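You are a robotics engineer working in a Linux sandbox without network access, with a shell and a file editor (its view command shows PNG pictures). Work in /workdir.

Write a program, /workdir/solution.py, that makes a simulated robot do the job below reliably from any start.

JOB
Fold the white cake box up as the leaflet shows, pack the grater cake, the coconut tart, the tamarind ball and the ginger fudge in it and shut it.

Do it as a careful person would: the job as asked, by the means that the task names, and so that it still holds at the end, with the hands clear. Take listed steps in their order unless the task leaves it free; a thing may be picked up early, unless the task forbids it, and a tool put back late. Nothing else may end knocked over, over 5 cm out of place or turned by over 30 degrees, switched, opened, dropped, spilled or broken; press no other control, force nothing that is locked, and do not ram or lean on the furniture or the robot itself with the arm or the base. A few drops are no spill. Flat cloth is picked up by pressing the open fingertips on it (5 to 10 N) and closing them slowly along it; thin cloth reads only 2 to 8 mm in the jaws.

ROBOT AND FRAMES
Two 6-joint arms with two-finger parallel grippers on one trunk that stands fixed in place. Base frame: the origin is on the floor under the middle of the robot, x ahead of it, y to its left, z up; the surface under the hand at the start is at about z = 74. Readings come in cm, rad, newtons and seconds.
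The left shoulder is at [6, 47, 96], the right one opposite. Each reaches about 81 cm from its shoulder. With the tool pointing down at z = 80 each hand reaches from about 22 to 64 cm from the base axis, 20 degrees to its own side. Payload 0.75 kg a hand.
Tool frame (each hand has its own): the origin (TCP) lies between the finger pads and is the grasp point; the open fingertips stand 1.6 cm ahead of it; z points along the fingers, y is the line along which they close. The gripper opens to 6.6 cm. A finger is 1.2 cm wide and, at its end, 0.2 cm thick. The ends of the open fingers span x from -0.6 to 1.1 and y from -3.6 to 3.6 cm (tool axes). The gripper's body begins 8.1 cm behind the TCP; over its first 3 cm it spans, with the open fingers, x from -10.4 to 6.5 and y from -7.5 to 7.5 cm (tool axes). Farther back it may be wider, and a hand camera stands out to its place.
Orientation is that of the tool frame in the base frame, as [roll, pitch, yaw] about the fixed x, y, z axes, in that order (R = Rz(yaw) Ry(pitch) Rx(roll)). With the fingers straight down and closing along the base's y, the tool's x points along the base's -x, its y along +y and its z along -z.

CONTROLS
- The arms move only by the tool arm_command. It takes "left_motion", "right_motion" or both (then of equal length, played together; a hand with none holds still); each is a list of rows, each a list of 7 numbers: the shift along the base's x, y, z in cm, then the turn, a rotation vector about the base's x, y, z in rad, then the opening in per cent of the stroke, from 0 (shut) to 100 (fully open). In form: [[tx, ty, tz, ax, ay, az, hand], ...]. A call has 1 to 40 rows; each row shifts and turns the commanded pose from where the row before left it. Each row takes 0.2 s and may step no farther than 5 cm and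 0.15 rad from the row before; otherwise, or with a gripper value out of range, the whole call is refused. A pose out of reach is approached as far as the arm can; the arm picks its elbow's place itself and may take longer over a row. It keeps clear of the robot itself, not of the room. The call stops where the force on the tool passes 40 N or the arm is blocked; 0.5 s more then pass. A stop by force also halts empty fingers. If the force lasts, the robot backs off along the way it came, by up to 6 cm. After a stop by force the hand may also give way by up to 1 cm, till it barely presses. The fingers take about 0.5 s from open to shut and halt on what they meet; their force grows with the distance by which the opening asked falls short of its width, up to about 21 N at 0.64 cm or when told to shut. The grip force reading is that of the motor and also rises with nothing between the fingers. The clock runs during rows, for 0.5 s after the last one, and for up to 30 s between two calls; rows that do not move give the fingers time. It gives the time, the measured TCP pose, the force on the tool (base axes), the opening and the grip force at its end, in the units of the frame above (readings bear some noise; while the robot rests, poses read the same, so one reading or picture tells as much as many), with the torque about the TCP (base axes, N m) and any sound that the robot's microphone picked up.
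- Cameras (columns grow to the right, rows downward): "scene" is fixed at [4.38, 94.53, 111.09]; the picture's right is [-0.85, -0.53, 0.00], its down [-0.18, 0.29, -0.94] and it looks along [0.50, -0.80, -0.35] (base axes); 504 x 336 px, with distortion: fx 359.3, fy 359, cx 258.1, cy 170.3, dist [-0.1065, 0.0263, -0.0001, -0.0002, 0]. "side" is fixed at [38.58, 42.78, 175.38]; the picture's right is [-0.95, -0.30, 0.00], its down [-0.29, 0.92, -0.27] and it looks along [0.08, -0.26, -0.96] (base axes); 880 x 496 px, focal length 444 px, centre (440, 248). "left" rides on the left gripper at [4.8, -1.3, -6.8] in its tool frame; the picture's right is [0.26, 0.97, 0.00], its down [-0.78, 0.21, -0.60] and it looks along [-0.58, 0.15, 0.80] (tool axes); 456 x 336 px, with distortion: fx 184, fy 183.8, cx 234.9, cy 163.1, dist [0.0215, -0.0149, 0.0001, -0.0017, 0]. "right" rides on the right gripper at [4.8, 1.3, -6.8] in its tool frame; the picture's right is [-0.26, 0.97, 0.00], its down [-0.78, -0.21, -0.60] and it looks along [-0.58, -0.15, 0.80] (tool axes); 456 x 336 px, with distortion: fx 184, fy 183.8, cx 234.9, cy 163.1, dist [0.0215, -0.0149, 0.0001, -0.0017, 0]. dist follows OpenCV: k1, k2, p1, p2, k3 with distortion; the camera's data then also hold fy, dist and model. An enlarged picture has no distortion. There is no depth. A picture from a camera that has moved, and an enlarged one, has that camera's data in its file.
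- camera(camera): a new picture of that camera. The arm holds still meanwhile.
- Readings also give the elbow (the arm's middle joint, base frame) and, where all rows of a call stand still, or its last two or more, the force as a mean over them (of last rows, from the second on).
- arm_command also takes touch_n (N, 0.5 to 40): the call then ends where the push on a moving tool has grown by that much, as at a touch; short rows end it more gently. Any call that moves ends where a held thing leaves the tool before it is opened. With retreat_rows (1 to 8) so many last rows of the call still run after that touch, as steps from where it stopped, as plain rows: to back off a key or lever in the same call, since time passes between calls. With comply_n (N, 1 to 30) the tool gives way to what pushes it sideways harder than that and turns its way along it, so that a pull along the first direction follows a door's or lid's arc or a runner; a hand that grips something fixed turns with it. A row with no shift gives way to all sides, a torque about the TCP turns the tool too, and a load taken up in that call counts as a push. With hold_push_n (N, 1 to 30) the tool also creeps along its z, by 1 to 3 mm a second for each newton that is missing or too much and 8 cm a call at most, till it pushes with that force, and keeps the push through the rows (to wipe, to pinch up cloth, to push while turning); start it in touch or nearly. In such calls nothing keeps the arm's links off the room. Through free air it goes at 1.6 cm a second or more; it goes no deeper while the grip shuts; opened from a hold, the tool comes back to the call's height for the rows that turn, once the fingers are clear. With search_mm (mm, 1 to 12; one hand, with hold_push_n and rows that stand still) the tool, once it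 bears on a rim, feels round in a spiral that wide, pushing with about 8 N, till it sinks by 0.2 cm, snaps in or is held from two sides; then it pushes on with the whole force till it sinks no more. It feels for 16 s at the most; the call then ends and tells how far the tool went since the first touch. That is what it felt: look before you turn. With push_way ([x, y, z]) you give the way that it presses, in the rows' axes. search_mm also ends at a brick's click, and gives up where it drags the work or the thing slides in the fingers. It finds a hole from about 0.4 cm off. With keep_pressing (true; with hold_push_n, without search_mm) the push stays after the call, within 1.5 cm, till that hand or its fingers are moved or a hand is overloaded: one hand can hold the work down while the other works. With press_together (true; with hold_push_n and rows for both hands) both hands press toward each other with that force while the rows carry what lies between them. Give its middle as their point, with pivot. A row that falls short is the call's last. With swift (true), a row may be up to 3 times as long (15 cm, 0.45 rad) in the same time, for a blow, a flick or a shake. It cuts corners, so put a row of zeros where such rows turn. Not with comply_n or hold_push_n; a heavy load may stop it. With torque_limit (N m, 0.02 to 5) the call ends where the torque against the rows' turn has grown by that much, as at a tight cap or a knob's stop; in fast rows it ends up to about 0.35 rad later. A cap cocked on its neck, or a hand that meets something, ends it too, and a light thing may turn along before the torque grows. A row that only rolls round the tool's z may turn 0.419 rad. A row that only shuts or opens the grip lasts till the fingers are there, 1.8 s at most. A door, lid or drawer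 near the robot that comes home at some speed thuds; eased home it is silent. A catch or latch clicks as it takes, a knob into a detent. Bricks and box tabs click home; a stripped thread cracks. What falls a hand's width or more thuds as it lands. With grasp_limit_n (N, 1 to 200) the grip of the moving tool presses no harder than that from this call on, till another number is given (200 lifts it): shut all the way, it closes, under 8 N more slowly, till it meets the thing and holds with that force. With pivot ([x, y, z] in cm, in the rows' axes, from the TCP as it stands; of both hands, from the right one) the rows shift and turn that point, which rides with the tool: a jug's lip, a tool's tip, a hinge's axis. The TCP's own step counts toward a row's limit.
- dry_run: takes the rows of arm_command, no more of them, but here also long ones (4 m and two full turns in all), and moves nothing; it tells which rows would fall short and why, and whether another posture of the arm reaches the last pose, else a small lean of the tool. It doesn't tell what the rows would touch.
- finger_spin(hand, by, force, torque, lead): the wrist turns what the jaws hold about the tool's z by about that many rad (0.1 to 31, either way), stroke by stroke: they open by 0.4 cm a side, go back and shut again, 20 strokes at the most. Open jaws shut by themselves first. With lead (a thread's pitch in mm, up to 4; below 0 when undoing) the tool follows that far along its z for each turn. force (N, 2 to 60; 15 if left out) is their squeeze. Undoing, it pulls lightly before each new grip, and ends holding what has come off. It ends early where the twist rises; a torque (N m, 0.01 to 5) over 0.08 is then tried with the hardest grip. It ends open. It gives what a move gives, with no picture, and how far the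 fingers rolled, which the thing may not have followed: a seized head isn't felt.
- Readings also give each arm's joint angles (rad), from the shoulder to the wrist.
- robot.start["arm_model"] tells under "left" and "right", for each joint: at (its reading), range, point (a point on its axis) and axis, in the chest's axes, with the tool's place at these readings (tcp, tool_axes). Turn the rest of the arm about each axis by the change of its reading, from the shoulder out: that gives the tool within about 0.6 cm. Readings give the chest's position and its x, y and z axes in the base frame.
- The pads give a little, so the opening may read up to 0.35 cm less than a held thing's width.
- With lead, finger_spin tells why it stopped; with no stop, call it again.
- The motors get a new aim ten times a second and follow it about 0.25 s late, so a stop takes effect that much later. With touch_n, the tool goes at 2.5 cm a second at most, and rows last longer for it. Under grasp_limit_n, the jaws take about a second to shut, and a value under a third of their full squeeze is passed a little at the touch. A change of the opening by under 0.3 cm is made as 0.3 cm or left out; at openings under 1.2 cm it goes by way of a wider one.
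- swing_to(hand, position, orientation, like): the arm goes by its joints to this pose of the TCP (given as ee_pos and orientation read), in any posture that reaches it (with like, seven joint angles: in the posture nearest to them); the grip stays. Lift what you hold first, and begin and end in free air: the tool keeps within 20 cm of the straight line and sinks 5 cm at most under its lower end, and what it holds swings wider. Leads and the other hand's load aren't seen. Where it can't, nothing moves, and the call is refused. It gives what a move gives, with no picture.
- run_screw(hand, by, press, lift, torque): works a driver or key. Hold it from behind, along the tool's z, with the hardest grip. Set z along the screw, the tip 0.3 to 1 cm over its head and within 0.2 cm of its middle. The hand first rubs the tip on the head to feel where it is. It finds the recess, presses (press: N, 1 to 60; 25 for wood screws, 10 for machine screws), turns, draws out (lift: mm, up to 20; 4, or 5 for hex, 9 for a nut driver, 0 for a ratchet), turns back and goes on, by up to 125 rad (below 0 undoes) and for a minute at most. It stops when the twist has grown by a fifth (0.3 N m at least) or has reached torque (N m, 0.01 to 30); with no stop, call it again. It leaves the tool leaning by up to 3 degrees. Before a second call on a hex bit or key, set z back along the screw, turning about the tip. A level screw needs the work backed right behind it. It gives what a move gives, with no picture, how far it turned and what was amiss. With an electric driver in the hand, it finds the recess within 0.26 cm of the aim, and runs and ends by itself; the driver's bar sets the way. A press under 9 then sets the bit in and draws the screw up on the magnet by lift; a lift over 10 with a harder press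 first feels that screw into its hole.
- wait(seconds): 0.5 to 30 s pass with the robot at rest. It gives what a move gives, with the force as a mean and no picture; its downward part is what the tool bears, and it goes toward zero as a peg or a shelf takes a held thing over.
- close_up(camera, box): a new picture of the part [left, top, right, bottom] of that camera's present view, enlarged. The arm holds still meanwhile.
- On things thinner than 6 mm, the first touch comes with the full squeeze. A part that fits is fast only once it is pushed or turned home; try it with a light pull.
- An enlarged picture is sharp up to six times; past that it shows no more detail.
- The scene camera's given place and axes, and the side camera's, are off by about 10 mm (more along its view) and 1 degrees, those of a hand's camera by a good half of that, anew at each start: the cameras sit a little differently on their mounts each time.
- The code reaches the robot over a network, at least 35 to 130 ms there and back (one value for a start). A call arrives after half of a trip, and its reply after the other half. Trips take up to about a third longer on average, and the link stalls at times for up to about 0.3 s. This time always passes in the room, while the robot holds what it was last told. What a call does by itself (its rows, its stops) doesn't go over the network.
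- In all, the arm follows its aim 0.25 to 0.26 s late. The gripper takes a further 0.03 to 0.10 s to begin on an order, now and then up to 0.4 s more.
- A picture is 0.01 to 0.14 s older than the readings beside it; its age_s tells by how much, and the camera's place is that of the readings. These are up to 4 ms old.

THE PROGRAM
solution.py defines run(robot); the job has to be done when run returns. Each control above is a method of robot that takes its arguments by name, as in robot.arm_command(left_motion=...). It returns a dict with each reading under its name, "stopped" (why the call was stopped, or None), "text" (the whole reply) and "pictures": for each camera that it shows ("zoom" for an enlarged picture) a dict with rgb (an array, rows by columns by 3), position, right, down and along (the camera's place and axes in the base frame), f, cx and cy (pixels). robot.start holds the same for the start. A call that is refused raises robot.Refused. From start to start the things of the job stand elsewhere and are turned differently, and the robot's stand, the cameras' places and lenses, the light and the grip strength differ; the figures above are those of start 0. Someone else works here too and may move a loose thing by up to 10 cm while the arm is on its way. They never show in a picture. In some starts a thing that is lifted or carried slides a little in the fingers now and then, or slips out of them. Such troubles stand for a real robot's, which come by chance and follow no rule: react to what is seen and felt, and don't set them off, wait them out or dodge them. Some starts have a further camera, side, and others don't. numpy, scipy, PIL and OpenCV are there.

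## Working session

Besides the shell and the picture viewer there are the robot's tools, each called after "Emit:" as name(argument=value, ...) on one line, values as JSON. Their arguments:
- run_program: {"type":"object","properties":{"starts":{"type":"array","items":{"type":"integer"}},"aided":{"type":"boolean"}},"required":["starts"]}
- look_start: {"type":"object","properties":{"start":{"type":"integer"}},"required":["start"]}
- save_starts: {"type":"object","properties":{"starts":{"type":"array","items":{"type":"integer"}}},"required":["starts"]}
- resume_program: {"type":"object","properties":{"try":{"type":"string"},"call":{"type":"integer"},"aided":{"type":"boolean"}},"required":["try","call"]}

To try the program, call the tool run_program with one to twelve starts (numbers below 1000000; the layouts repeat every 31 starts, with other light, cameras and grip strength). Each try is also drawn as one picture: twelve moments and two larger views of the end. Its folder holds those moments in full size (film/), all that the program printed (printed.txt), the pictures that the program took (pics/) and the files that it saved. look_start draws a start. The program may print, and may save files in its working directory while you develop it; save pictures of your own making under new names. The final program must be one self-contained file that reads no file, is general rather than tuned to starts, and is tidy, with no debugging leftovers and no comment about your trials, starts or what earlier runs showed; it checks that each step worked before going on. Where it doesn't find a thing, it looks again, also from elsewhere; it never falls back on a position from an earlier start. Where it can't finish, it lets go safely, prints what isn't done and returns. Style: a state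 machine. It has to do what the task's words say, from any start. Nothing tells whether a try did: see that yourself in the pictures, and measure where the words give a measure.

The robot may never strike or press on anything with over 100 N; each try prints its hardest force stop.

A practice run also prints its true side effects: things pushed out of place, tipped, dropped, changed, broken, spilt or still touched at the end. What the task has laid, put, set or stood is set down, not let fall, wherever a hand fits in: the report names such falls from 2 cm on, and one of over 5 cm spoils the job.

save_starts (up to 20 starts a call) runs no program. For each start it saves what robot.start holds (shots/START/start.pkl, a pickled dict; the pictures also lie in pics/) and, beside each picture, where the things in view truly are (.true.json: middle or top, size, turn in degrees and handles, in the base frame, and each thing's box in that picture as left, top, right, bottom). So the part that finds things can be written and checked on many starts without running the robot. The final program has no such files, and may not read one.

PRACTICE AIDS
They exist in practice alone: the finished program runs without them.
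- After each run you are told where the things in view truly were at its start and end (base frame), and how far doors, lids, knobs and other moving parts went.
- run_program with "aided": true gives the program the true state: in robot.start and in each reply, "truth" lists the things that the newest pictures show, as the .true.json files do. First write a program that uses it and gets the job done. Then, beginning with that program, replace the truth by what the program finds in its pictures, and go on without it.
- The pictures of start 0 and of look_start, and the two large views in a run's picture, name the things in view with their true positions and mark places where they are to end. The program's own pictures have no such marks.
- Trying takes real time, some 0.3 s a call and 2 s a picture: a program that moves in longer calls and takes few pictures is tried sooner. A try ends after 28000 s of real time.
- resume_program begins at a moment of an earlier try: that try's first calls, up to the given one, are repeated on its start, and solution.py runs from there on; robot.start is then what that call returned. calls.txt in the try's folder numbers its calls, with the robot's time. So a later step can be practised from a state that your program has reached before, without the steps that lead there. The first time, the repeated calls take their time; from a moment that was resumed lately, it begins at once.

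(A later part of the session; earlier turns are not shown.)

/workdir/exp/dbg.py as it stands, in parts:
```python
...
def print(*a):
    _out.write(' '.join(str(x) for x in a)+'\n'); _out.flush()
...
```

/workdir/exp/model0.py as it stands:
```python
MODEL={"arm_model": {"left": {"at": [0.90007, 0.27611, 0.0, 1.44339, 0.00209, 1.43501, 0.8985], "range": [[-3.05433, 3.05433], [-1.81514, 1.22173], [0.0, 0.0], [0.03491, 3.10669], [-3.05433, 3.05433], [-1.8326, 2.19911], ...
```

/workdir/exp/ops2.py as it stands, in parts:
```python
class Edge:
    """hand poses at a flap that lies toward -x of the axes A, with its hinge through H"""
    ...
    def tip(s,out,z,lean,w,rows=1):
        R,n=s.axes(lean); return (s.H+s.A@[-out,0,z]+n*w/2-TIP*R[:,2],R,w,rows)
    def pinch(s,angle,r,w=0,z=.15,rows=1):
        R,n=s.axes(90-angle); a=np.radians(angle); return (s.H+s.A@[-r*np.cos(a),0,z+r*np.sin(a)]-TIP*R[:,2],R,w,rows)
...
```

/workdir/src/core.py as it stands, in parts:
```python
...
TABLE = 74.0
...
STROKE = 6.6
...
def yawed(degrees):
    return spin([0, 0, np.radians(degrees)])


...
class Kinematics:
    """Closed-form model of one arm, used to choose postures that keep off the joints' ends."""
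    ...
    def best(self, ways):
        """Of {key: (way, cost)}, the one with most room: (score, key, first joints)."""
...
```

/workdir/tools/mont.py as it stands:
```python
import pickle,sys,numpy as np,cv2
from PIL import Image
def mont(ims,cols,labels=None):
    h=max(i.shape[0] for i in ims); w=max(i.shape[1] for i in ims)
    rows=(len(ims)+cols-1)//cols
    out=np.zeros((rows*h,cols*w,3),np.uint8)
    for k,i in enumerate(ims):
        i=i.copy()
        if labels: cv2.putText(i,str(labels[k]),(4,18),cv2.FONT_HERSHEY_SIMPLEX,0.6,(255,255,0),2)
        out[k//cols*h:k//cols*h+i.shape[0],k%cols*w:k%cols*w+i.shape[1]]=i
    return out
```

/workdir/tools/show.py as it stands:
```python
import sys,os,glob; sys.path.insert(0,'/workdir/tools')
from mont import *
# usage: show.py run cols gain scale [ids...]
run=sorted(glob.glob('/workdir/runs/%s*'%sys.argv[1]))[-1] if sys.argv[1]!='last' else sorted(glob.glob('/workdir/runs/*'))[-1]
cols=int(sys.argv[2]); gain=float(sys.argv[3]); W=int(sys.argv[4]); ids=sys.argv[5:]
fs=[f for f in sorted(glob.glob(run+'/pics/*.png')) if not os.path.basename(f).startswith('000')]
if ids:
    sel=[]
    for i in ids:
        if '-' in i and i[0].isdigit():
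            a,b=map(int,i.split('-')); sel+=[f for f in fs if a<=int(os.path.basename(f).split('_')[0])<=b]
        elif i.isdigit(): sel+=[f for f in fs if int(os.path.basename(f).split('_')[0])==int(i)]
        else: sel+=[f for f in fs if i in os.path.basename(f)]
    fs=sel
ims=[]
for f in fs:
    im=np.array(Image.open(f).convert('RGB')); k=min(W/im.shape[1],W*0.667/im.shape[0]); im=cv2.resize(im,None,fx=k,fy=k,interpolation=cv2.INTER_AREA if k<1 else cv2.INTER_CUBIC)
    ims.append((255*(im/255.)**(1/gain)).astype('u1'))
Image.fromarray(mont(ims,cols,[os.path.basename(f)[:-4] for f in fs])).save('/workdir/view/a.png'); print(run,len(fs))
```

View /workdir/view/a.png

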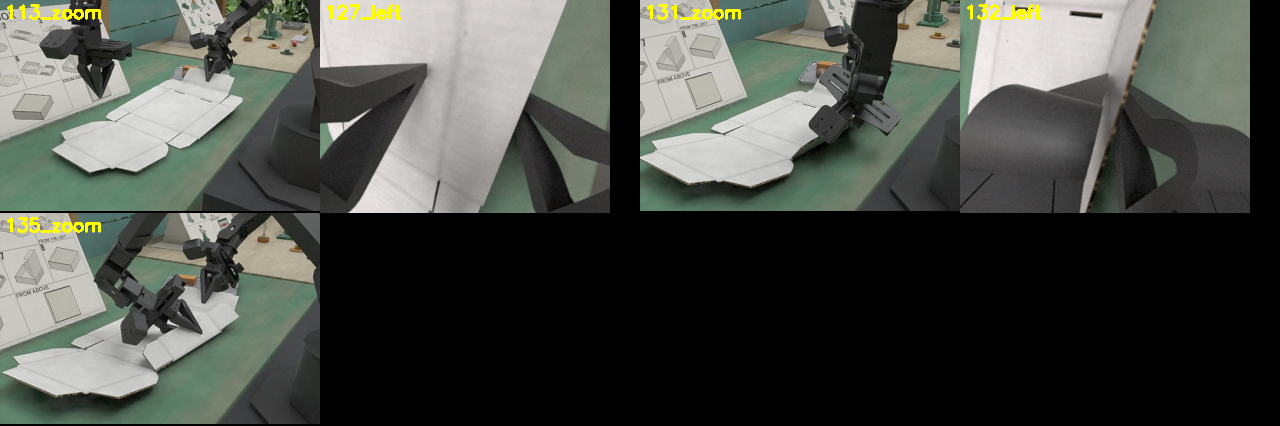

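```bash
cd /workdir; ls; cat mk.sh; cat src/core.py
```

```text
__pycache__
exp
mk.sh
pics
runs
shots
solution.py
src
start0
tools
view
#!/bin/bash
cd /workdir && cat src/core.py exp/model0.py exp/dbg.py exp/ops2.py "$@" > solution.py && python3 -m py_compile solution.py
import numpy as np
import cv2
from scipy.spatial.transform import Rotation

TABLE = 74.0
UP = np.array([0., 0., 1.])
STROKE = 6.6
TIP = 1.6
FLIP = np.diag([-1., -1., 1.])


# ---------------------------------------------------------------- geometry

def unit(v):
    v = np.asarray(v, float)
    return v / np.linalg.norm(v)


def spin(v):
    """Rotation matrix of a rotation vector."""
    return cv2.Rodrigues(np.asarray(v, float))[0]


def rotvec(R):
    return Rotation.from_matrix(R).as_rotvec()


def yawed(degrees):
    return spin([0, 0, np.radians(degrees)])


def frame(z, y):
    """Tool axes with the fingers along z that close along y."""
    z = unit(z)
    y = unit(y - z * (z @ y))
    return np.array([np.cross(y, z), y, z]).T


# ---------------------------------------------------------------- arms

class Kinematics:
    """Closed-form model of one arm, used to choose postures that keep off the joints' ends."""
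    JOINTS = [0, 1, 3, 4, 5, 6]
    HULL = np.array([[0, 7.5, -8.1], [0, -7.5, -8.1], [0, 7.5, -11], [0, -7.5, -11], [-10.4, 2, -8.1],
                     [-10.4, -2, -8.1], [6.5, 2.5, -6.5], [6.5, -2.5, -6.5], [0, 0, -20]])

    def __init__(self, model, chest):
        self.at = np.array(model['at'])[self.JOINTS]
        self.low, self.high = np.array(model['range'])[self.JOINTS].T
        self.axes = np.array([unit(a) for a in np.array(model['axis'])[self.JOINTS]])
        points = np.array(model['point'])[self.JOINTS] + chest
        self.shoulder, elbow, wrist = points[1], points[2], points[4]
        u, _, v = np.linalg.svd(np.array(model['tool_axes']).T)
        self.tool = u @ v
        self.offset = self.tool.T @ (np.array(model['tcp']) + chest - wrist)
        self.upper, self.fore = np.linalg.norm(elbow - self.shoulder), np.linalg.norm(wrist - elbow)
        self.zero = self.arm_angles(wrist)
        self.wrist_axes = frame(self.axes[3], self.axes[4])
        self.straight = self.tool.T @ spin(self.axes[4] * self.at[4]) @ self.wrist_axes

    def arm_angles(self, wrist):
        d = wrist - self.shoulder
        n, a, b = np.linalg.norm(d), self.upper, self.fore
        lift = np.arccos(np.clip((a * a + n * n - b * b) / (2 * a * n), -1, 1))
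        bend = np.arccos(np.clip((a * a + b * b - n * n) / (2 * a * b), -1, 1))
        return np.array([np.arctan2(d[1], d[0]) * self.axes[0, 2], -np.arcsin(d[2] / n) - lift, -bend])

    def orientation(self, q):
        R = np.eye(3)
        for axis, angle in zip(self.axes, q - self.at):
            R = R @ spin(axis * angle)
        return R @ self.tool

    def postures(self, p, R, near):
        """Both wrist solutions for a pose, the one nearer to the joints `near` first."""
        d = self.arm_angles(p - R @ self.offset) - self.zero
        A = spin(self.axes[0] * d[0]) @ spin(self.axes[1] * d[1]) @ spin(self.axes[2] * d[2])
        M = self.wrist_axes.T @ A.T @ R @ self.straight
        a, b, c = np.arctan2(M[1, 2], M[0, 2]), np.arccos(np.clip(M[2, 2], -1, 1)), np.arctan2(M[2, 1], -M[2, 0])
        found = []
        for w in ((a, b, c), (a + np.pi, -b, c + np.pi)):
            q = np.r_[self.at[:3] + d, self.at[3] + w[0], w[1], self.at[5] + w[2]]
            q[[3, 5]] += 2 * np.pi * np.round((near - q)[[3, 5]] / (2 * np.pi))
            found.append(q)
        return sorted(found, key=lambda q: np.abs(q - near).sum())

    def margin(self, q, p, R):
        """Room (about rad) to the joints' ends, the wrist's dead point, the table and the robot's stand."""
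        hull = p + self.HULL @ R.T
        stretch = self.upper + self.fore - np.linalg.norm(p - R @ self.offset - self.shoulder)
        stand = np.maximum(hull[:, 0] - 19, hull[:, 2] - 86).min()
        return min((q - self.low).min(), (self.high - q).min(), stretch / 3, abs(q[4]) - .12,
                   (hull[:, 2].min() - TABLE) / 8, stand / 8)

    def follow(self, q, way):
        """Joints at the end of straight moves through the poses, and the least margin on the way."""
        worst = np.inf
        for (p, R, *_), (P, Q, *_) in zip([way[0]] + way[:-1], way):
            turn = rotvec(Q @ R.T)
            n = int(max(np.linalg.norm(P - p) / 5, np.linalg.norm(turn) / .2)) + 1
            for k in range(1, n + 1):
                pose = p + (P - p) * k / n, spin(turn * k / n) @ R
                q = self.postures(*pose, q)[0]
                worst = min(worst, self.margin(q, *pose))
        return q, worst

    def best(self, ways):
        """Of {key: (way, cost)}, the one with most room: (score, key, first joints)."""
        found = []
        for key, (way, cost) in ways.items():
            q = max(self.postures(*way[0][:2], np.zeros(6)), key=lambda q: q[4])
            found.append((min(self.follow(q, way)[1], .25) - cost, key, q))
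        return max(found, key=lambda f: f[0])


class Hand:
    """One arm: its readings, and the pose and opening last asked of it."""

    def __init__(self, rig, name, start):
        self.rig, self.name = rig, name
        self.kin = Kinematics(start['arm_model'][name], np.array(start['chest position']))
        self.aim, self.opening = (self.p, self.R), min(STROKE, self.width)

    p = property(lambda self: np.array(self.rig.now[self.name + '_ee_pos'], float))
    R = property(lambda self: Rotation.from_euler('xyz', self.rig.now[self.name + '_orientation']).as_matrix())
    q = property(lambda self: np.array(self.rig.now[self.name + '_joint angles'])[Kinematics.JOINTS])
    width = property(lambda self: self.rig.now[self.name + '_width'])
    force = property(lambda self: np.array(self.rig.now[self.name + '_ft_force']))

    def rows(self, way, step):
        """Rows through waypoints (position, orientation, opening in cm[, least rows]); None keeps a value."""
        rows = []
        for P, Q, W, *least in way:
            (p, R), w = self.aim, self.opening
            P, Q, W = (p if P is None else P), (R if Q is None else Q), (w if W is None else W)
            turn = rotvec(Q @ R.T)
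            n = int(max(np.ceil(np.linalg.norm(P - p) / step), np.ceil(np.linalg.norm(turn) / .14), 1, *least))
            for k in range(1, n + 1):
                opening = np.clip((w + (W - w) * k / n) / STROKE * 100, 0, 100)
                rows.append([float(x) for x in (*(P - p) / n, *turn / n, opening)])
            self.aim, self.opening = (P, Q), W
        return rows

    def move(self, way, **options):
        return self.rig.move({self: way}, **options)

    def shift(self, d, opening=None, rows=1, **options):
        return self.move([(self.aim[0] + d, None, opening, rows)], **options)

    def offset(self, way, like):
        """The waypoints, moved by as much as the aim now differs from the pose `like`."""
        d, turn = self.aim[0] - like[0], self.aim[1] @ like[1].T
        return [(p + d, turn @ R, *rest) for p, R, *rest in way]

    def reach(self, p, R, opening=None, within=.15, tries=3):
        """Go to a pose through free air, and trim the aim till the reading agrees."""
        for k in range(tries):
            miss, turn = p - self.p, rotvec(R @ self.R.T)
            if k and np.linalg.norm(miss) < within and np.linalg.norm(turn) < within / 8:
                break
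            if not self.move([(self.aim[0] + miss, spin(turn) @ self.aim[1], opening)]):
                return False
        return True

    def fly(self, p, R, opening, q, height):
        """Rise to a height over the table, cross to above p with the wrist turning toward the joints q, and sink."""
        start, q0 = self.p, self.q
        a, b = (np.r_[x[:2], max(x[2], TABLE + height)] for x in (start, p))
        n = int(np.abs(q - q0).max() / .5) + 1
        way = [(a, self.R, None)] if a[2] > start[2] + .5 else []
        way += [(a + (b - a) * k / n, self.kin.orientation(q0 + (q - q0) * k / n), opening) for k in range(1, n)]
        self.aim = start, self.R
        return self.move(way + [(b, R, opening), (p, R, opening)], step=4)


class Rig:
    """The robot with its latest readings."""

    def __init__(self, robot, start):
        self.robot, self.now = robot, dict(robot.start)
        self.left, self.right = Hand(self, 'left', start), Hand(self, 'right', start)

    def call(self, control, **arguments):
        reply = getattr(self.robot, control)(**arguments)
        self.now.update(reply)
        return reply

    def move(self, ways, step=2., **options):
        """Play the hands' ways together; False if the call was stopped or fell short."""
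        rows = {hand: hand.rows(way, step) for hand, way in ways.items()}
        n = max(map(len, rows.values()))
        for own in rows.values():
            own += [[0.] * 6 + own[-1][6:]] * (n - len(own))
        for k in range(0, n, 40):
            reply = self.call('arm_command', **{h.name + '_motion': r[k:k + 40] for h, r in rows.items()}, **options)
            if reply['stopped'] or 'out of reach' in reply['text']:
                for hand in rows:
                    hand.aim = hand.p, hand.R
                return False
        return True
```

```bash
cd /workdir; cat exp/dbg.py; cat exp/ops2.py; cat exp/e27.py; cat tools/out.sh; cat tools/pics.py
```

```text
import pickle
np.set_printoptions(precision=2,suppress=True,linewidth=200)
_out=open('out.txt','w')
def print(*a):
    _out.write(' '.join(str(x) for x in a)+'\n'); _out.flush()
def proj(c,P):
    q=np.asarray(P,float)-c['position']; z=q@c['along']; x=q@c['right']/z; y=q@c['down']/z
    return np.stack([c['f']*x+c['cx'],c.get('fy',c['f'])*y+c['cy']],-1)
class DRig(Rig):
    def __init__(s,robot):
        st=robot.start if 'arm_model' in robot.start else MODEL
        s.T={}; s.n=0; s.cams={}; s.log=[]; Rig.__init__(s,robot,st); s.note(robot.start)
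    def note(s,r):
        s.seen=[]
        for t in r.get('truth',[]):
            n=t['name'].replace('white cake box','box').replace('box ',''); s.T[n]=t; s.seen.append(n)
        for c,p in r.get('pictures',{}).items():
            if c!='zoom': s.cams[c]=p
        s.log.append({k:v for k,v in r.items() if k!='pictures'})
    def call(s,control,**a):
        r=Rig.call(s,control,**a); s.n+=1; s.note(r)
        if r.get('stopped'): print('  !',s.n,r['stopped'][:110])
        for l in r['text'].split('\n'):
            if 'out of reach' in l: print('  !',s.n,l[:5],l[55:170])
            if 'sound' in l or 'click' in l: print('  !',s.n,l[:170])
        return r
    def snap(s,cam): return s.call('camera',camera=cam)['pictures'][cam]
    def zoom(s,cam,P,rad):
        if cam not in s.cams or cam in('left','right'): s.snap(cam)
        c=s.cams[cam]; u=proj(c,P); d=(np.array(P)-c['position'])@c['along']; k=rad*c['f']/d; H,W=c['rgb'].shape[:2]
        b=[u[0]-k*W/H,u[1]-k,u[0]+k*W/H,u[1]+k]
        b=[int(np.clip(b[0],0,W-9)),int(np.clip(b[1],0,H-9)),int(np.clip(b[2],8,W)),int(np.clip(b[3],8,H))]
        return s.call('close_up',camera=cam,box=b)['pictures']['zoom']
    def look(s):
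        if 'box' not in s.T: s.snap('side')
        s.zoom('side',np.array(s.T['box']['centre'])+[0,6,0],30); b=s.T['box']; s.o=np.array([*b['centre'][:2],TABLE]); s.B=yawed(b['yaw'])
    def W(s,*x): return s.o+s.B@np.array(x,float)
    def say(s,t,h=None,pic=None):
        s.look(); T=s.T['box']; h=h or s.left
        A={k.replace('left ','L').replace('right ','R').replace('front','f').replace('back','b').replace(' ',''):round(s.T[k]['now']) for k in s.seen if abs(s.T[k].get('now',0))>2.5}
        print(s.n,t,'t',s.now['time_s'],h.name[0],'w',h.width,'tip',(s.B.T@(h.p+TIP*h.R[:,2]-s.o)).round(1),'F',(s.B.T@h.force).round(),T['centre'],T['yaw'],T['tilt'],' '.join('%s=%d'%kv for kv in A.items()))
        if pic: s.zoom('scene',s.W(0,pic[0],4),pic[1])
    def save(s): pickle.dump(s.log,open('log.pkl','wb'))

class Edge:
    """hand poses at a flap that lies toward -x of the axes A, with its hinge through H"""
    def __init__(s,H,A,sway=0,flip=False): s.H,s.A,s.sway,s.flip=H,A,sway,flip
    def axes(s,lean):
        t,g=np.radians([lean,s.sway]); n=s.A@[np.cos(t),0,np.sin(t)]; R=frame(s.A@[np.cos(g)*np.sin(t),np.sin(g),-np.cos(g)*np.cos(t)],n)
        return (R@FLIP if s.flip else R),n
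    def tip(s,out,z,lean,w,rows=1):
        R,n=s.axes(lean); return (s.H+s.A@[-out,0,z]+n*w/2-TIP*R[:,2],R,w,rows)
    def pinch(s,angle,r,w=0,z=.15,rows=1):
        R,n=s.axes(90-angle); a=np.radians(angle); return (s.H+s.A@[-r*np.cos(a),0,z+r*np.sin(a)]-TIP*R[:,2],R,w,rows)
    def where(s,h):
        n=h.R[:,1]*np.sign(h.R[:,1]@s.A[:,0]); v=s.A.T@(h.p-n*h.width/2+TIP*h.R[:,2]-s.H); return v*[-1,1,1]
def choose(h,H,A,way,sways=(0,-10,10,-20,20,-30,30)):
    E={(g,f):Edge(H,A,g,f) for g in sways for f in (False,True)}
    sc,k,q=h.kin.best({k:(way(e),abs(k[0])*.003) for k,e in E.items()})
    print('   plan',h.name,k,round(sc,2),q.round(1)); return E[k],q
def above(w,d): return (w[0]+d*UP,)+tuple(w[1:3])
def press_pose(r,h,P,tilt=0):
    """closed fingers on the point P"""
    d=P-h.kin.shoulder; az=np.degrees(np.arctan2(d[1],d[0])); ways={}
    for t in (tilt,tilt+10,tilt+20):
        for roll in (0,90,180,270):
            R=yawed(az)@spin([0,-np.radians(t),0])@yawed(roll)@np.diag([-1.,1,-1]); ways[t,roll]=([(P-TIP*R[:,2],R,0)],t*.002+np.linalg.norm(rotvec(R@h.R.T))*.02)
    sc,k,q=h.kin.best(ways); return ways[k][0][0],q
def hold(r,h,P,F=12,tilt=0,height=10):
    w,q=press_pose(r,h,P,tilt); h.fly(*above(w,4),q,height); h.reach(*above(w,1.2),within=.3)
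    h.move([(None,None,None,8)],hold_push_n=F,push_way=[0,0,-1],keep_pressing=True); r.say('hold',h)
def drag(r,X,Y,d):
    h=r.left; w,q=press_pose(r,h,r.W(X,Y,.3)); h.fly(*above(w,3),q,8); h.reach(*above(w,1),within=.4)
    h.move([(None,None,None,6)],hold_push_n=5,push_way=[0,0,-1]); goal=h.p[:2]+d
    for j in range(3):
        d=goal-h.p[:2]
        if np.linalg.norm(d)>.4: h.shift(np.r_[d,0],rows=int(np.linalg.norm(d)/1.2)+2,hold_push_n=5,push_way=[0,0,-1])
    h.shift(np.r_[(h.p-h.aim[0])[:2]*.7,0]); h.shift(6*UP); r.say('drag')
def place(r,c,yaw,pts=((0,-16.5),(0,31.8)),tol=(.8,3)):
    A=yawed(yaw)
    for k in range(6):
        r.look(); err=[(np.r_[c,74]+A@[*p,0]-r.W(*p,0))[:2] for p in pts]
        w=[np.linalg.norm(err[0])/tol[0],abs(err[1]@A[:2,0])/tol[1]]; i=int(np.argmax(w))
        if w[i]<1: break
        drag(r,*pts[i],err[i])
def park(r):
    h=r.right; h.aim=h.p,h.R; R=np.diag([-1.,1,-1]); p=np.array([32,-15,95.]); h.fly(p,R,STROKE,h.kin.postures(p,R,np.array([0,0,0,0,1,0.]))[0],12)
def lift_lid(r,top=55,over=1.5,lean=20,N=4):
    h=r.left; r.look(); L=20.24
    e,q=choose(h,r.W(0,13.59,0),r.B@yawed(270),lambda e:[e.tip(L+1,0,lean,STROKE),e.tip(L*.57,L*.82,lean,STROKE)],sways=(0,))
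    h.fly(*e.tip(L+1,4,lean,STROKE)[:3],q,10); h.reach(*e.tip(L+.8,.8,lean,STROKE)[:3]); h.shift(-.7*UP,rows=3)
    h.shift(e.A@[.8+over,0,0],rows=12,hold_push_n=1,push_way=[0,0,-1]); print('   edge',e.where(h),h.force)
    a=0
    for t in (4,9,16,25,35,45,top):
        d=e.A@[np.cos(np.radians(a))-np.cos(np.radians(t)),0,np.sin(np.radians(t))-np.sin(np.radians(a))]*L
        u=e.A@[np.cos(np.radians(a+t)/2),0,-np.sin(np.radians(a+t)/2)]
        h.shift(d,rows=5,hold_push_n=N,push_way=[float(x) for x in u]); r.say('%d %s'%(t,e.where(h))); a=t
    h.shift(e.A@[-6,0,-4],rows=5); h.shift(e.A@[-4,0,0],rows=2); r.say('off')
def grab_front(r,he,lean=45,X=0):
    h=r.right; r.look(); z=max(.9,he-2.6); out=4.97-(he-z)*np.tan(np.radians(lean))+.3
    way=lambda e:[e.tip(out+4,z,lean,STROKE),e.tip(out,z,lean,STROKE),e.tip(out-.4,z+1,lean,0),e.tip(out,z+7,lean,0)]
    e,q=choose(h,r.W(X,-13.9,0),r.B@yawed(90),way); w=way(e)
    h.fly(*above(w[0],2),q,10); h.reach(*w[0][:3],within=.3); h.reach(*w[1][:3],within=.3); r.say('under %s'%e.where(h),h); r.snap('right')
    h.move(h.offset([w[2][:3]+(8,)],w[1])); r.say('shut %s'%e.where(h),h); r.snap('right')
def catch(r,d,H,Yf,L,he,lean=28,D=3,top=140,drop=0,dwell=10,sways=(0,-10,10,-20,20,-30,30)):
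    h=r.left; r.look(); A=r.B@yawed(d); t=np.radians(lean); gap=.6
    u,z=L-D*np.sin(t)+gap*np.cos(t),max(.6,he-D*np.cos(t)-gap*np.sin(t)); rr=L-D; a0=90-lean
    way=lambda e:[e.tip(u+5*np.sin(t)+.7,z+5*np.cos(t),lean,STROKE),e.tip(u+.7,z,lean,STROKE),e.tip(u,z,lean,STROKE),e.pinch(a0,rr,z=.5,rows=12)]+[e.pinch(a,rr,z=.5) for a in np.linspace(a0,top,13)[1:]]
    e,q=choose(h,r.o+A@[-H,Yf,0],A,way,sways); w=way(e)
    h.fly(*w[0][:3],q,12); h.reach(*w[1][:3],within=.2); h.reach(*w[2][:3],within=.2); r.say('ready %s'%e.where(h)); r.snap('left')
    w=h.offset(w[3:],w[2]); ways={h:w[:1]}
    if drop: ways[r.right]=[(r.right.aim[0]-drop*UP,None,None,12)]
    r.move(ways); r.say('shut %s'%e.where(h),pic=(0,20)); r.snap('left')
    h.move(w[1:]+[(None,None,None,dwell)]); r.say('rolled %s'%e.where(h),pic=(0,20))
    h.move(w[-2:2:-1]); r.say('back'); h.move([(None,None,3,3)]); h.shift(-6*h.aim[1][:,2],rows=3); r.say('free')
def tipz(h): return (h.p+TIP*h.R[:,2])[2]-TABLE
def raise_to(r,z):
    h=r.right
    for k in range(3):
        d=z-tipz(h)
        if abs(d)>.4: h.shift(d*UP,rows=int(abs(d))+2)
    r.say('ramp',h)
def run(robot):
    r=DRig(robot); r.look(); r.right.opening=0
    raise_to(r,9.5)
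    print({k:r.T[k]['centre'] for k in r.seen if 'centre' in r.T[k] and ('side' in k or 'wall' in k or 'ear' in k)})
    catch(r,0,8.15,-3,4.9,4.0,drop=9)
    r.save()
#!/bin/bash
cat $(ls -d /workdir/runs/* | tail -${1:-1} | head -1)/out.txt
import sys,glob,json,os,subprocess
# shows the scene close-ups and hand pictures of the last run
run=sorted(glob.glob('/workdir/runs/*'))[-1]; ids=[]
for f in sorted(glob.glob(run+'/pics/*.png')):
    b=os.path.basename(f); n=b.split('_')[0]
    if n=='000' or 'side' in b or 'scene' in b: continue
    if 'zoom' in b:
        j=json.load(open(f[:-4]+'.json'))
        if j['position'][2]>150: continue
    ids.append(str(int(n)))
a=sys.argv[1:]+['4','1.4','320'][len(sys.argv)-1:]
if len(a)>3: ids=ids[int(a[3]):(int(a[4]) if len(a)>4 else None)]
subprocess.run(['python3','/workdir/tools/show.py','last',*a[:3],*ids])
```

```bash
cd /workdir; ls start0/pics view pics | head -80; ls runs | tail -5; cat tools/show.py; cat tools/layouts.py; python3 tools/layouts.py | head -50
```

```text
pics:

start0/pics:
000_left.json
000_left.png
000_right.json
000_right.png
000_scene.json
000_scene.png
000_side.json
000_side.png

view:
a.png
b.png
m_left.png
m_right.png
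m_scene.png
m_side.png
044_start0
045_start0
046_start0
047_start0
048_start0
import sys,os,glob; sys.path.insert(0,'/workdir/tools')
from mont import *
# usage: show.py run cols gain scale [ids...]
run=sorted(glob.glob('/workdir/runs/%s*'%sys.argv[1]))[-1] if sys.argv[1]!='last' else sorted(glob.glob('/workdir/runs/*'))[-1]
cols=int(sys.argv[2]); gain=float(sys.argv[3]); W=int(sys.argv[4]); ids=sys.argv[5:]
fs=[f for f in sorted(glob.glob(run+'/pics/*.png')) if not os.path.basename(f).startswith('000')]
if ids:
    sel=[]
    for i in ids:
        if '-' in i and i[0].isdigit():
            a,b=map(int,i.split('-')); sel+=[f for f in fs if a<=int(os.path.basename(f).split('_')[0])<=b]
        elif i.isdigit(): sel+=[f for f in fs if int(os.path.basename(f).split('_')[0])==int(i)]
        else: sel+=[f for f in fs if i in os.path.basename(f)]
    fs=sel
ims=[]
for f in fs:
    im=np.array(Image.open(f).convert('RGB')); k=min(W/im.shape[1],W*0.667/im.shape[0]); im=cv2.resize(im,None,fx=k,fy=k,interpolation=cv2.INTER_AREA if k<1 else cv2.INTER_CUBIC)
    ims.append((255*(im/255.)**(1/gain)).astype('u1'))
Image.fromarray(mont(ims,cols,[os.path.basename(f)[:-4] for f in fs])).save('/workdir/view/a.png'); print(run,len(fs))
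import json,glob,numpy as np,pickle
L={}
for i in range(31):
    T={}
    for f in glob.glob(f'/workdir/shots/{i}/pics/000_*.true.json'):
        d=json.load(open(f)); d=d if isinstance(d,list) else d.get('things',d)
        for t in d: T[t['name']]=t
    L[i]=T
if __name__=='__main__':
    print(sorted(L[0]))
    for i,T in L.items():
        g=lambda n:(np.round(T[n].get('centre',T[n].get('top'))[:2]).tolist(),T[n].get('yaw')) if n in T else None
        print(i,'box',g('white cake box'),'tray',g('cooling tray'),[(n,g(n)) for n in T if 'leaf' in n or 'stand' in n])
['coconut tart', 'cooling tray', 'ginger fudge', 'grater cake', 'tamarind ball', 'white cake box', 'white cake box back wall', 'white cake box front wall', 'white cake box inner wall', 'white cake box inside', 'white cake box left back ear', 'white cake box left front ear', 'white cake box left side', 'white cake box right front ear', 'white cake box right side', 'white cake box wall top']
0 box ([41.0, 20.0], 17.0) tray ([50.0, -11.0], -73.0) []
1 box ([51.0, 27.0], 15.0) tray None []
2 box ([38.0, 21.0], -33.0) tray None []
3 box ([52.0, 31.0], -27.0) tray ([50.0, -4.0], -142.0) []
4 box ([48.0, 30.0], -20.0) tray None []
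5 box ([54.0, 34.0], 160.0) tray None []
6 box ([40.0, 28.0], 16.0) tray ([48.0, -10.0], 66.0) []
7 box ([52.0, 26.0], 1.0) tray ([50.0, -6.0], -13.0) []
8 box ([42.0, 31.0], 4.0) tray ([46.0, -3.0], -157.0) []
9 box ([47.0, 28.0], -4.0) tray ([46.0, -4.0], -177.0) []
10 box ([48.0, 29.0], 35.0) tray ([44.0, -4.0], -137.0) []
11 box ([52.0, 42.0], 10.0) tray None []
12 box ([50.0, 24.0], -4.0) tray ([48.0, -8.0], -169.0) []
13 box ([54.0, 34.0], 2.0) tray ([46.0, -2.0], -52.0) []
14 box ([56.0, 34.0], 9.0) tray ([49.0, -12.0], -145.0) []
15 box ([45.0, 21.0], -8.0) tray None []
16 box ([52.0, 32.0], -10.0) tray ([45.0, -3.0], 148.0) []
17 box ([40.0, 37.0], -8.0) tray ([53.0, -0.0], 152.0) [('leaflet', ([70.0, 41.0], -98.0))]
18 box ([53.0, 35.0], -8.0) tray ([50.0, -3.0], -164.0) []
19 box ([54.0, 26.0], -25.0) tray ([50.0, -8.0], 66.0) []
20 box ([46.0, 30.0], -17.0) tray ([48.0, -11.0], -142.0) []
21 box ([48.0, 34.0], -22.0) tray None []
22 box ([52.0, 23.0], 17.0) tray None []
23 box ([39.0, 32.0], -6.0) tray ([41.0, -2.0], -178.0) []
24 box ([40.0, 27.0], -22.0) tray ([52.0, -6.0], -49.0) []
25 box ([37.0, 28.0], -19.0) tray ([46.0, -8.0], -49.0) []
26 box ([38.0, 24.0], -13.0) tray ([52.0, -11.0], -170.0) []
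27 box ([48.0, 33.0], 6.0) tray None []
28 box ([46.0, 29.0], -19.0) tray ([47.0, -6.0], -112.0) []
29 box ([51.0, 35.0], -6.0) tray ([49.0, -11.0], 115.0) []
30 box ([41.0, 26.0], -13.0) tray ([47.0, -11.0], 65.0) []
```

View /workdir/start0/pics/000_side.png

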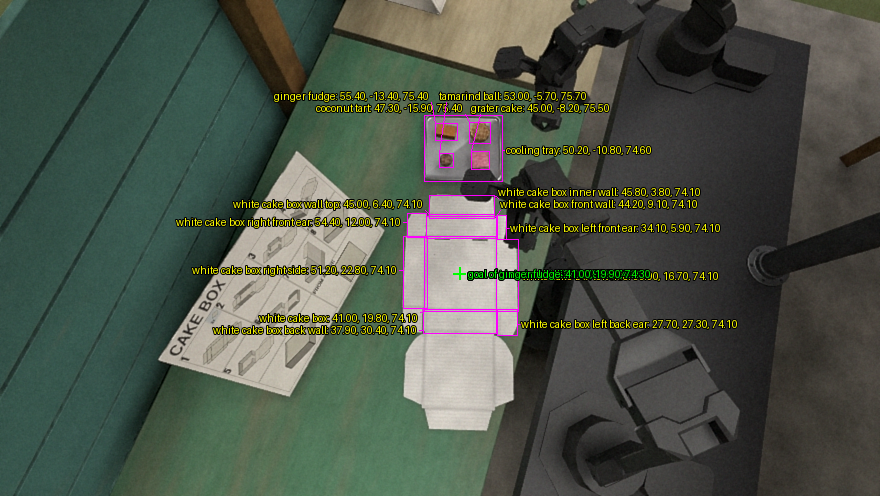

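View /workdir/start0/pics/000_scene.png

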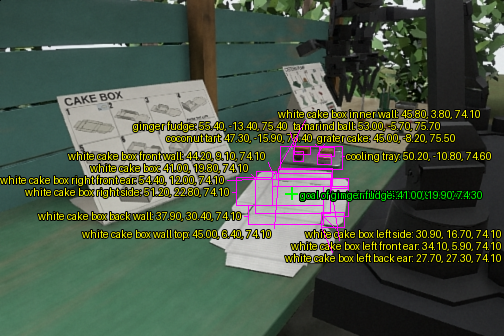

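```bash
cd /workdir; cat runs/048*/out.txt; cat runs/047*/out.txt; cat runs/046*/out.txt; cat exp/model0.py | cut -c1-300; cat exp/e26.py exp/e25.py
```

```text
5 ramp t 101.2 r w 0.2 tip [ -0.4 -14.3   9.5] F [-1.  1. -7.] [42.2, 21.3, 77.8] -8.0 16 innerwall=17 walltop=7 fwall=6 lid=15
{'inner wall': [40.0, 6.3, 84.1], 'wall top': [40.3, 8.2, 82.1], 'front wall': [40.6, 10.8, 81.1], 'right front ear': [51.1, 9.0, 80.9], 'left front ear': [30.1, 12.1, 80.9], 'right side': [52.7, 19.7, 77.8]}
   plan left (-30, True) 0.01 [ 0.7  0.1  2.6  2.5  0.3 -0.4]
11 ready [4.01 0.02 1.07] t 107.9 l w 6.6 tip [-9.7 -2.8  2.6] F [-8.  3.  5.] [42.7, 20.9, 77.7] -9.0 16 innerwall=15 walltop=6 fwall=11 Lbear=5 bwall=4
14 shut [1.1  0.44 1.73] t 111.0 l w 0.54 tip [-9.9 -3.5  1.9] F [-4.  4.  4.] [43.2, 21.9, 74.6] -9.0 2 innerwall=19 Lside=51 walltop=8 fwall=17
19 rolled [-1.4   0.76  1.45] t 116.3 l w 0.2 tip [-7.7 -2.4  1.4] F [-17.   9.   9.] [43.2, 21.6, 74.6] -6.0 3 innerwall=19 Lside=136 walltop=9 fwall=16 Lfear=-19 Lbear=-3 Rside=3
22 back t 118.8 l w 0.2 tip [-9.  -3.   1.3] F [ 7. -2. -2.] [42.7, 21.8, 74.2] -6.0 0 innerwall=17 Lside=83 walltop=8 fwall=20 Lfear=-16
25 free t 121.8 l w 3.03 tip [-9.  -0.7  6.6] F [ 7. -3. -6.] [42.5, 22.1, 74.4] -7.0 1 innerwall=19 walltop=8 Lside=74 fwall=17 Lfear=-12
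   plan right (0, False) 0.25 [ 0.9  0.8  1.5  1.2  0.4 -0. ]
7 under [ 3.05 -0.15  0.68] t 91.4 r w 6.56 tip [  0.2 -14.6   3. ] F [ -6. -11.   4.] [42.7, 23.7, 75.5] -9.0 5 lid=8 bwall=-3
10 shut [2.04 0.61 1.02] t 94.2 r w 0.31 tip [ -0.5 -15.3   1.1] F [ 4. 14.  0.] [42.5, 23.2, 74.2] -9.0 1 innerwall=23 walltop=14
14 ramp t 98.0 r w 0.2 tip [ -0.2 -14.8   5.4] F [ 4.  9. -6.] [42.4, 22.0, 75.8] -9.0 7 innerwall=21 walltop=10 fwall=7 lid=11
{'inner wall': [40.1, 6.5, 80.0], 'wall top': [40.4, 8.5, 78.2], 'front wall': [40.8, 11.1, 77.4], 'right front ear': [51.2, 9.3, 77.2], 'left front ear': [30.3, 12.5, 77.2], 'right side': [52.9, 20.4, 75.8]}
8 hold t 51.2 r w 0.0 tip [ -0.  -16.3   0.8] F [ -6. -13.  16.] [42.9, 24.1, 74.2] -9.0 0 
   plan left (0, False) 0.25 [-0.4  0.7  1.6  0.4  1.   2.4]
   edge [20.47 -0.15 -0.05] [13.7 15.5  3.8]
15 4 [20.42 -0.81  0.05] t 63.9 l w 6.6 tip [-0.1 30.7  1.2] F [ 2. 10. -6.] [42.8, 24.3, 74.2] -8.0 0 
17 9 [20.35 -0.83  1.81] t 65.6 l w 6.6 tip [-0.1 30.7  2.9] F [ 2. 10. -6.] [42.8, 24.3, 74.1] -8.0 0 lid=4
19 16 [20.07 -0.83  4.28] t 67.2 l w 6.6 tip [-0.1 30.4  5.4] F [ 0. 10. -5.] [42.8, 24.3, 74.1] -8.0 0 lid=8
21 25 [19.22 -0.79  7.34] t 68.9 l w 6.6 tip [-0.1 29.5  8.4] F [-2.  9. -3.] [42.8, 24.3, 74.1] -8.0 0 lidflap=4 lid=15
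23 35 [17.52 -0.6  10.64] t 70.5 l w 6.6 tip [ 0.  27.8 11.7] F [ 4. 10. -1.] [42.9, 24.3, 74.1] -8.0 0 lidflap=5 lid=31
25 45 [15.33 -0.42 13.58] t 72.2 l w 6.6 tip [ 0.1 25.7 14.7] F [3. 9. 2.] [42.9, 24.2, 74.1] -8.0 0 lidflap=5 lid=41
27 55 [12.69 -0.18 16.05] t 73.8 l w 6.6 tip [ 0.2 23.  17.1] F [ 4. 10.  5.] [43.0, 24.2, 74.1] -8.0 0 lidflap=5 lid=52
30 off t 76.6 l w 6.6 tip [ 0.3 31.4 13.5] F [-10.  -7.  -1.] [43.0, 24.3, 74.2] -8.0 0 lid=14
35 hold t 86.3 l w 0.0 tip [-0.2 24.6  0.3] F [-2. -0. 15.] [42.7, 23.7, 75.6] -9.0 5 lid=8 bwall=-3
36 pressed t 86.3 l w 0.0 tip [-0.2 24.6  0.3] F [-2. -0. 15.] [42.7, 23.7, 75.6] -9.0 5 lid=8 bwall=-3
{'inner wall': [40.2, 7.3, 74.2], 'wall top': [40.6, 10.0, 74.2], 'front wall': [41.4, 13.3, 74.2], 'left side': [32.2, 25.3, 75.6], 'right side': [53.2, 22.1, 75.6], 'back wall': [44.4, 34.7, 74.5]}
MODEL={"arm_model": {"left": {"at": [0.90007, 0.27611, 0.0, 1.44339, 0.00209, 1.43501, 0.8985], "range": [[-3.05433, 3.05433], [-1.81514, 1.22173], [0.0, 0.0], [0.03491, 3.10669], [-3.05433, 3.05433], [-1.8326, 2.19911], [-3.05433, 3.05433]], "point": [[6.0, 47.0, -4.8], [6.0, 47.0, 0.0], [6.0, 47.0
def run(robot):
    r=DRig(robot); r.look()
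    grab_front(r,3.1)
    r.left.aim=r.left.p,r.left.R; r.left.shift(14*UP); r.right.shift(6*UP,rows=6); r.say('ramp',r.right,pic=(5,25))
    print({k:r.T[k]['centre'] for k in r.seen if 'centre' in r.T[k] and ('side' in k or 'wall' in k or 'ear' in k)})
    r.save()
def run(robot):
    r=DRig(robot); r.look()
    r.left.move([(r.W(0,-16,14),None,None),(r.W(0,20,16),None,None)],step=4); hold(r,r.right,r.W(0,-16.5,.3),F=15,tilt=30); lift_lid(r); park(r)
    hold(r,r.left,r.W(0,24,.3),F=5,height=16); r.say('pressed',pic=(5,25))
    print({k:v['centre'] for k,v in r.T.items() if 'centre' in v and ('side' in k or 'wall' in k)})
    r.save()
```

```bash
cd /workdir; cat > tools/plan1.py <<'EOF'
import sys; sys.path.insert(0,'/workdir')
import numpy as np
src=open('/workdir/src/core.py').read()+open('/workdir/exp/model0.py').read()+open('/workdir/exp/ops2.py').read()
exec(src)
KL=Kinematics(MODEL['arm_model']['left'],np.array(MODEL['chest position'])); KR=Kinematics(MODEL['arm_model']['right'],np.array(MODEL['chest position']))
def catchway(L,he,lean=28,D=3,top=140):
    t=np.radians(lean); gap=.6
    u,z=L-D*np.sin(t)+gap*np.cos(t),max(.6,he-D*np.cos(t)-gap*np.sin(t)); rr=L-D; a0=90-lean
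    return lambda e:[e.tip(u+5*np.sin(t)+.7,z+5*np.cos(t),lean,STROKE),e.tip(u,z,lean,STROKE),e.pinch(a0,rr,z=.5)]+[e.pinch(a,rr,z=.5) for a in np.linspace(a0,top,3)[1:]]
def score(K,H,A,way,sways=(0,-15,15,-30,30)):
    return K.best({(g,f):(way(Edge(H,A,g,f)),abs(g)*.002) for g in sways for f in (False,True)})
if __name__=='__main__':
  for y in (20,28):
    for yaw in (-20,-5,10,25):
      s=''
      for x in (34,37,40,43,46,49):
        o=np.array([x,y,TABLE]); B=yawed(yaw); out=[]
        for d in (0,180):
            A=B@yawed(d); b=score(KL,o+A@[-8.15,(-2 if d==0 else 2),0],A,catchway(4.9,4.)); out.append('%5.2f(%3d%s)'%(b[0],b[1][0],'f' if b[1][1] else ' '))
        s+=' | %d '%x+' '.join(out)
      print(y,'%3d'%yaw,s,flush=True)
EOF
time python3 tools/plan1.py
```

```text
20 -20  | 34 -0.47(-30f)  0.11( 30 ) | 37 -0.20(-30f) -0.02( 30 ) | 40  0.00(-30f) -0.68( 30 ) | 43  0.11(  0 ) -1.60( 30 ) | 46  0.06(-30f) -2.52( 30 ) | 49 -0.06(-30f) -3.45( 30 )
20  -5  | 34 -0.60(  0 )  0.14(  0f) | 37 -0.32(  0 ) -0.02( 30 ) | 40 -0.13(  0 )  0.02( 30 ) | 43  0.08(-30f) -0.56( 30 ) | 46  0.09(-30f) -1.51( 30 ) | 49  0.05(-30f) -2.47( 30 )
20  10  | 34 -0.52( 30 )  0.25(  0f) | 37 -0.28(  0 )  0.13(  0f) | 40 -0.03(  0 )  0.06( 15f) | 43  0.15(  0 ) -0.32( 15f) | 46  0.10(-15 ) -0.30( 30 ) | 49  0.07(-15 ) -1.18( 30 )
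20  25  | 34 -0.24( 30 )  0.25(  0f) | 37 -0.04( 30 )  0.25(  0f) | 40  0.12( 15 )  0.20( 15f) | 43  0.22(-15 )  0.20( 15f) | 46  0.22(-15 ) -0.04( 15f) | 49  0.15(-15 ) -0.11( 30 )
28 -20  | 34 -0.47(-30f)  0.21(-15f) | 37 -0.20(-30f)  0.11( 30 ) | 40  0.00(-30f) -0.01( 30 ) | 43  0.11(-30f) -0.68( 30 ) | 46  0.12( 15 ) -1.64( 30 ) | 49  0.06(-15f) -2.60( 30 )
28  -5  | 34 -0.60(  0 )  0.22(-15f) | 37 -0.32(  0 )  0.17(  0f) | 40 -0.13(  0 )  0.11( 30 ) | 43  0.08(-30f) -0.05( 30 ) | 46  0.17(  0 ) -0.84( 30 ) | 49  0.11(-30f) -1.82( 30 )
28  10  | 34 -0.52( 30 )  0.25(  0f) | 37 -0.28(  0 )  0.25(  0f) | 40 -0.03(  0 )  0.14(  0f) | 43  0.16( 15 ) -0.05( 30 ) | 46  0.19(  0 ) -0.01( 30 ) | 49  0.09(  0 ) -0.73( 30 )
28  25  | 34 -0.24( 30 )  0.25(  0f) | 37 -0.04( 30 )  0.25(  0f) | 40  0.19( 15 )  0.25(  0f) | 43  0.25(  0 )  0.11(  0f) | 46  0.23(  0 )  0.09( 15f) | 49  0.13(  0 ) -0.45( 30 )
real	0m2.128s
user	0m2.169s
sys	0m0.053s
```

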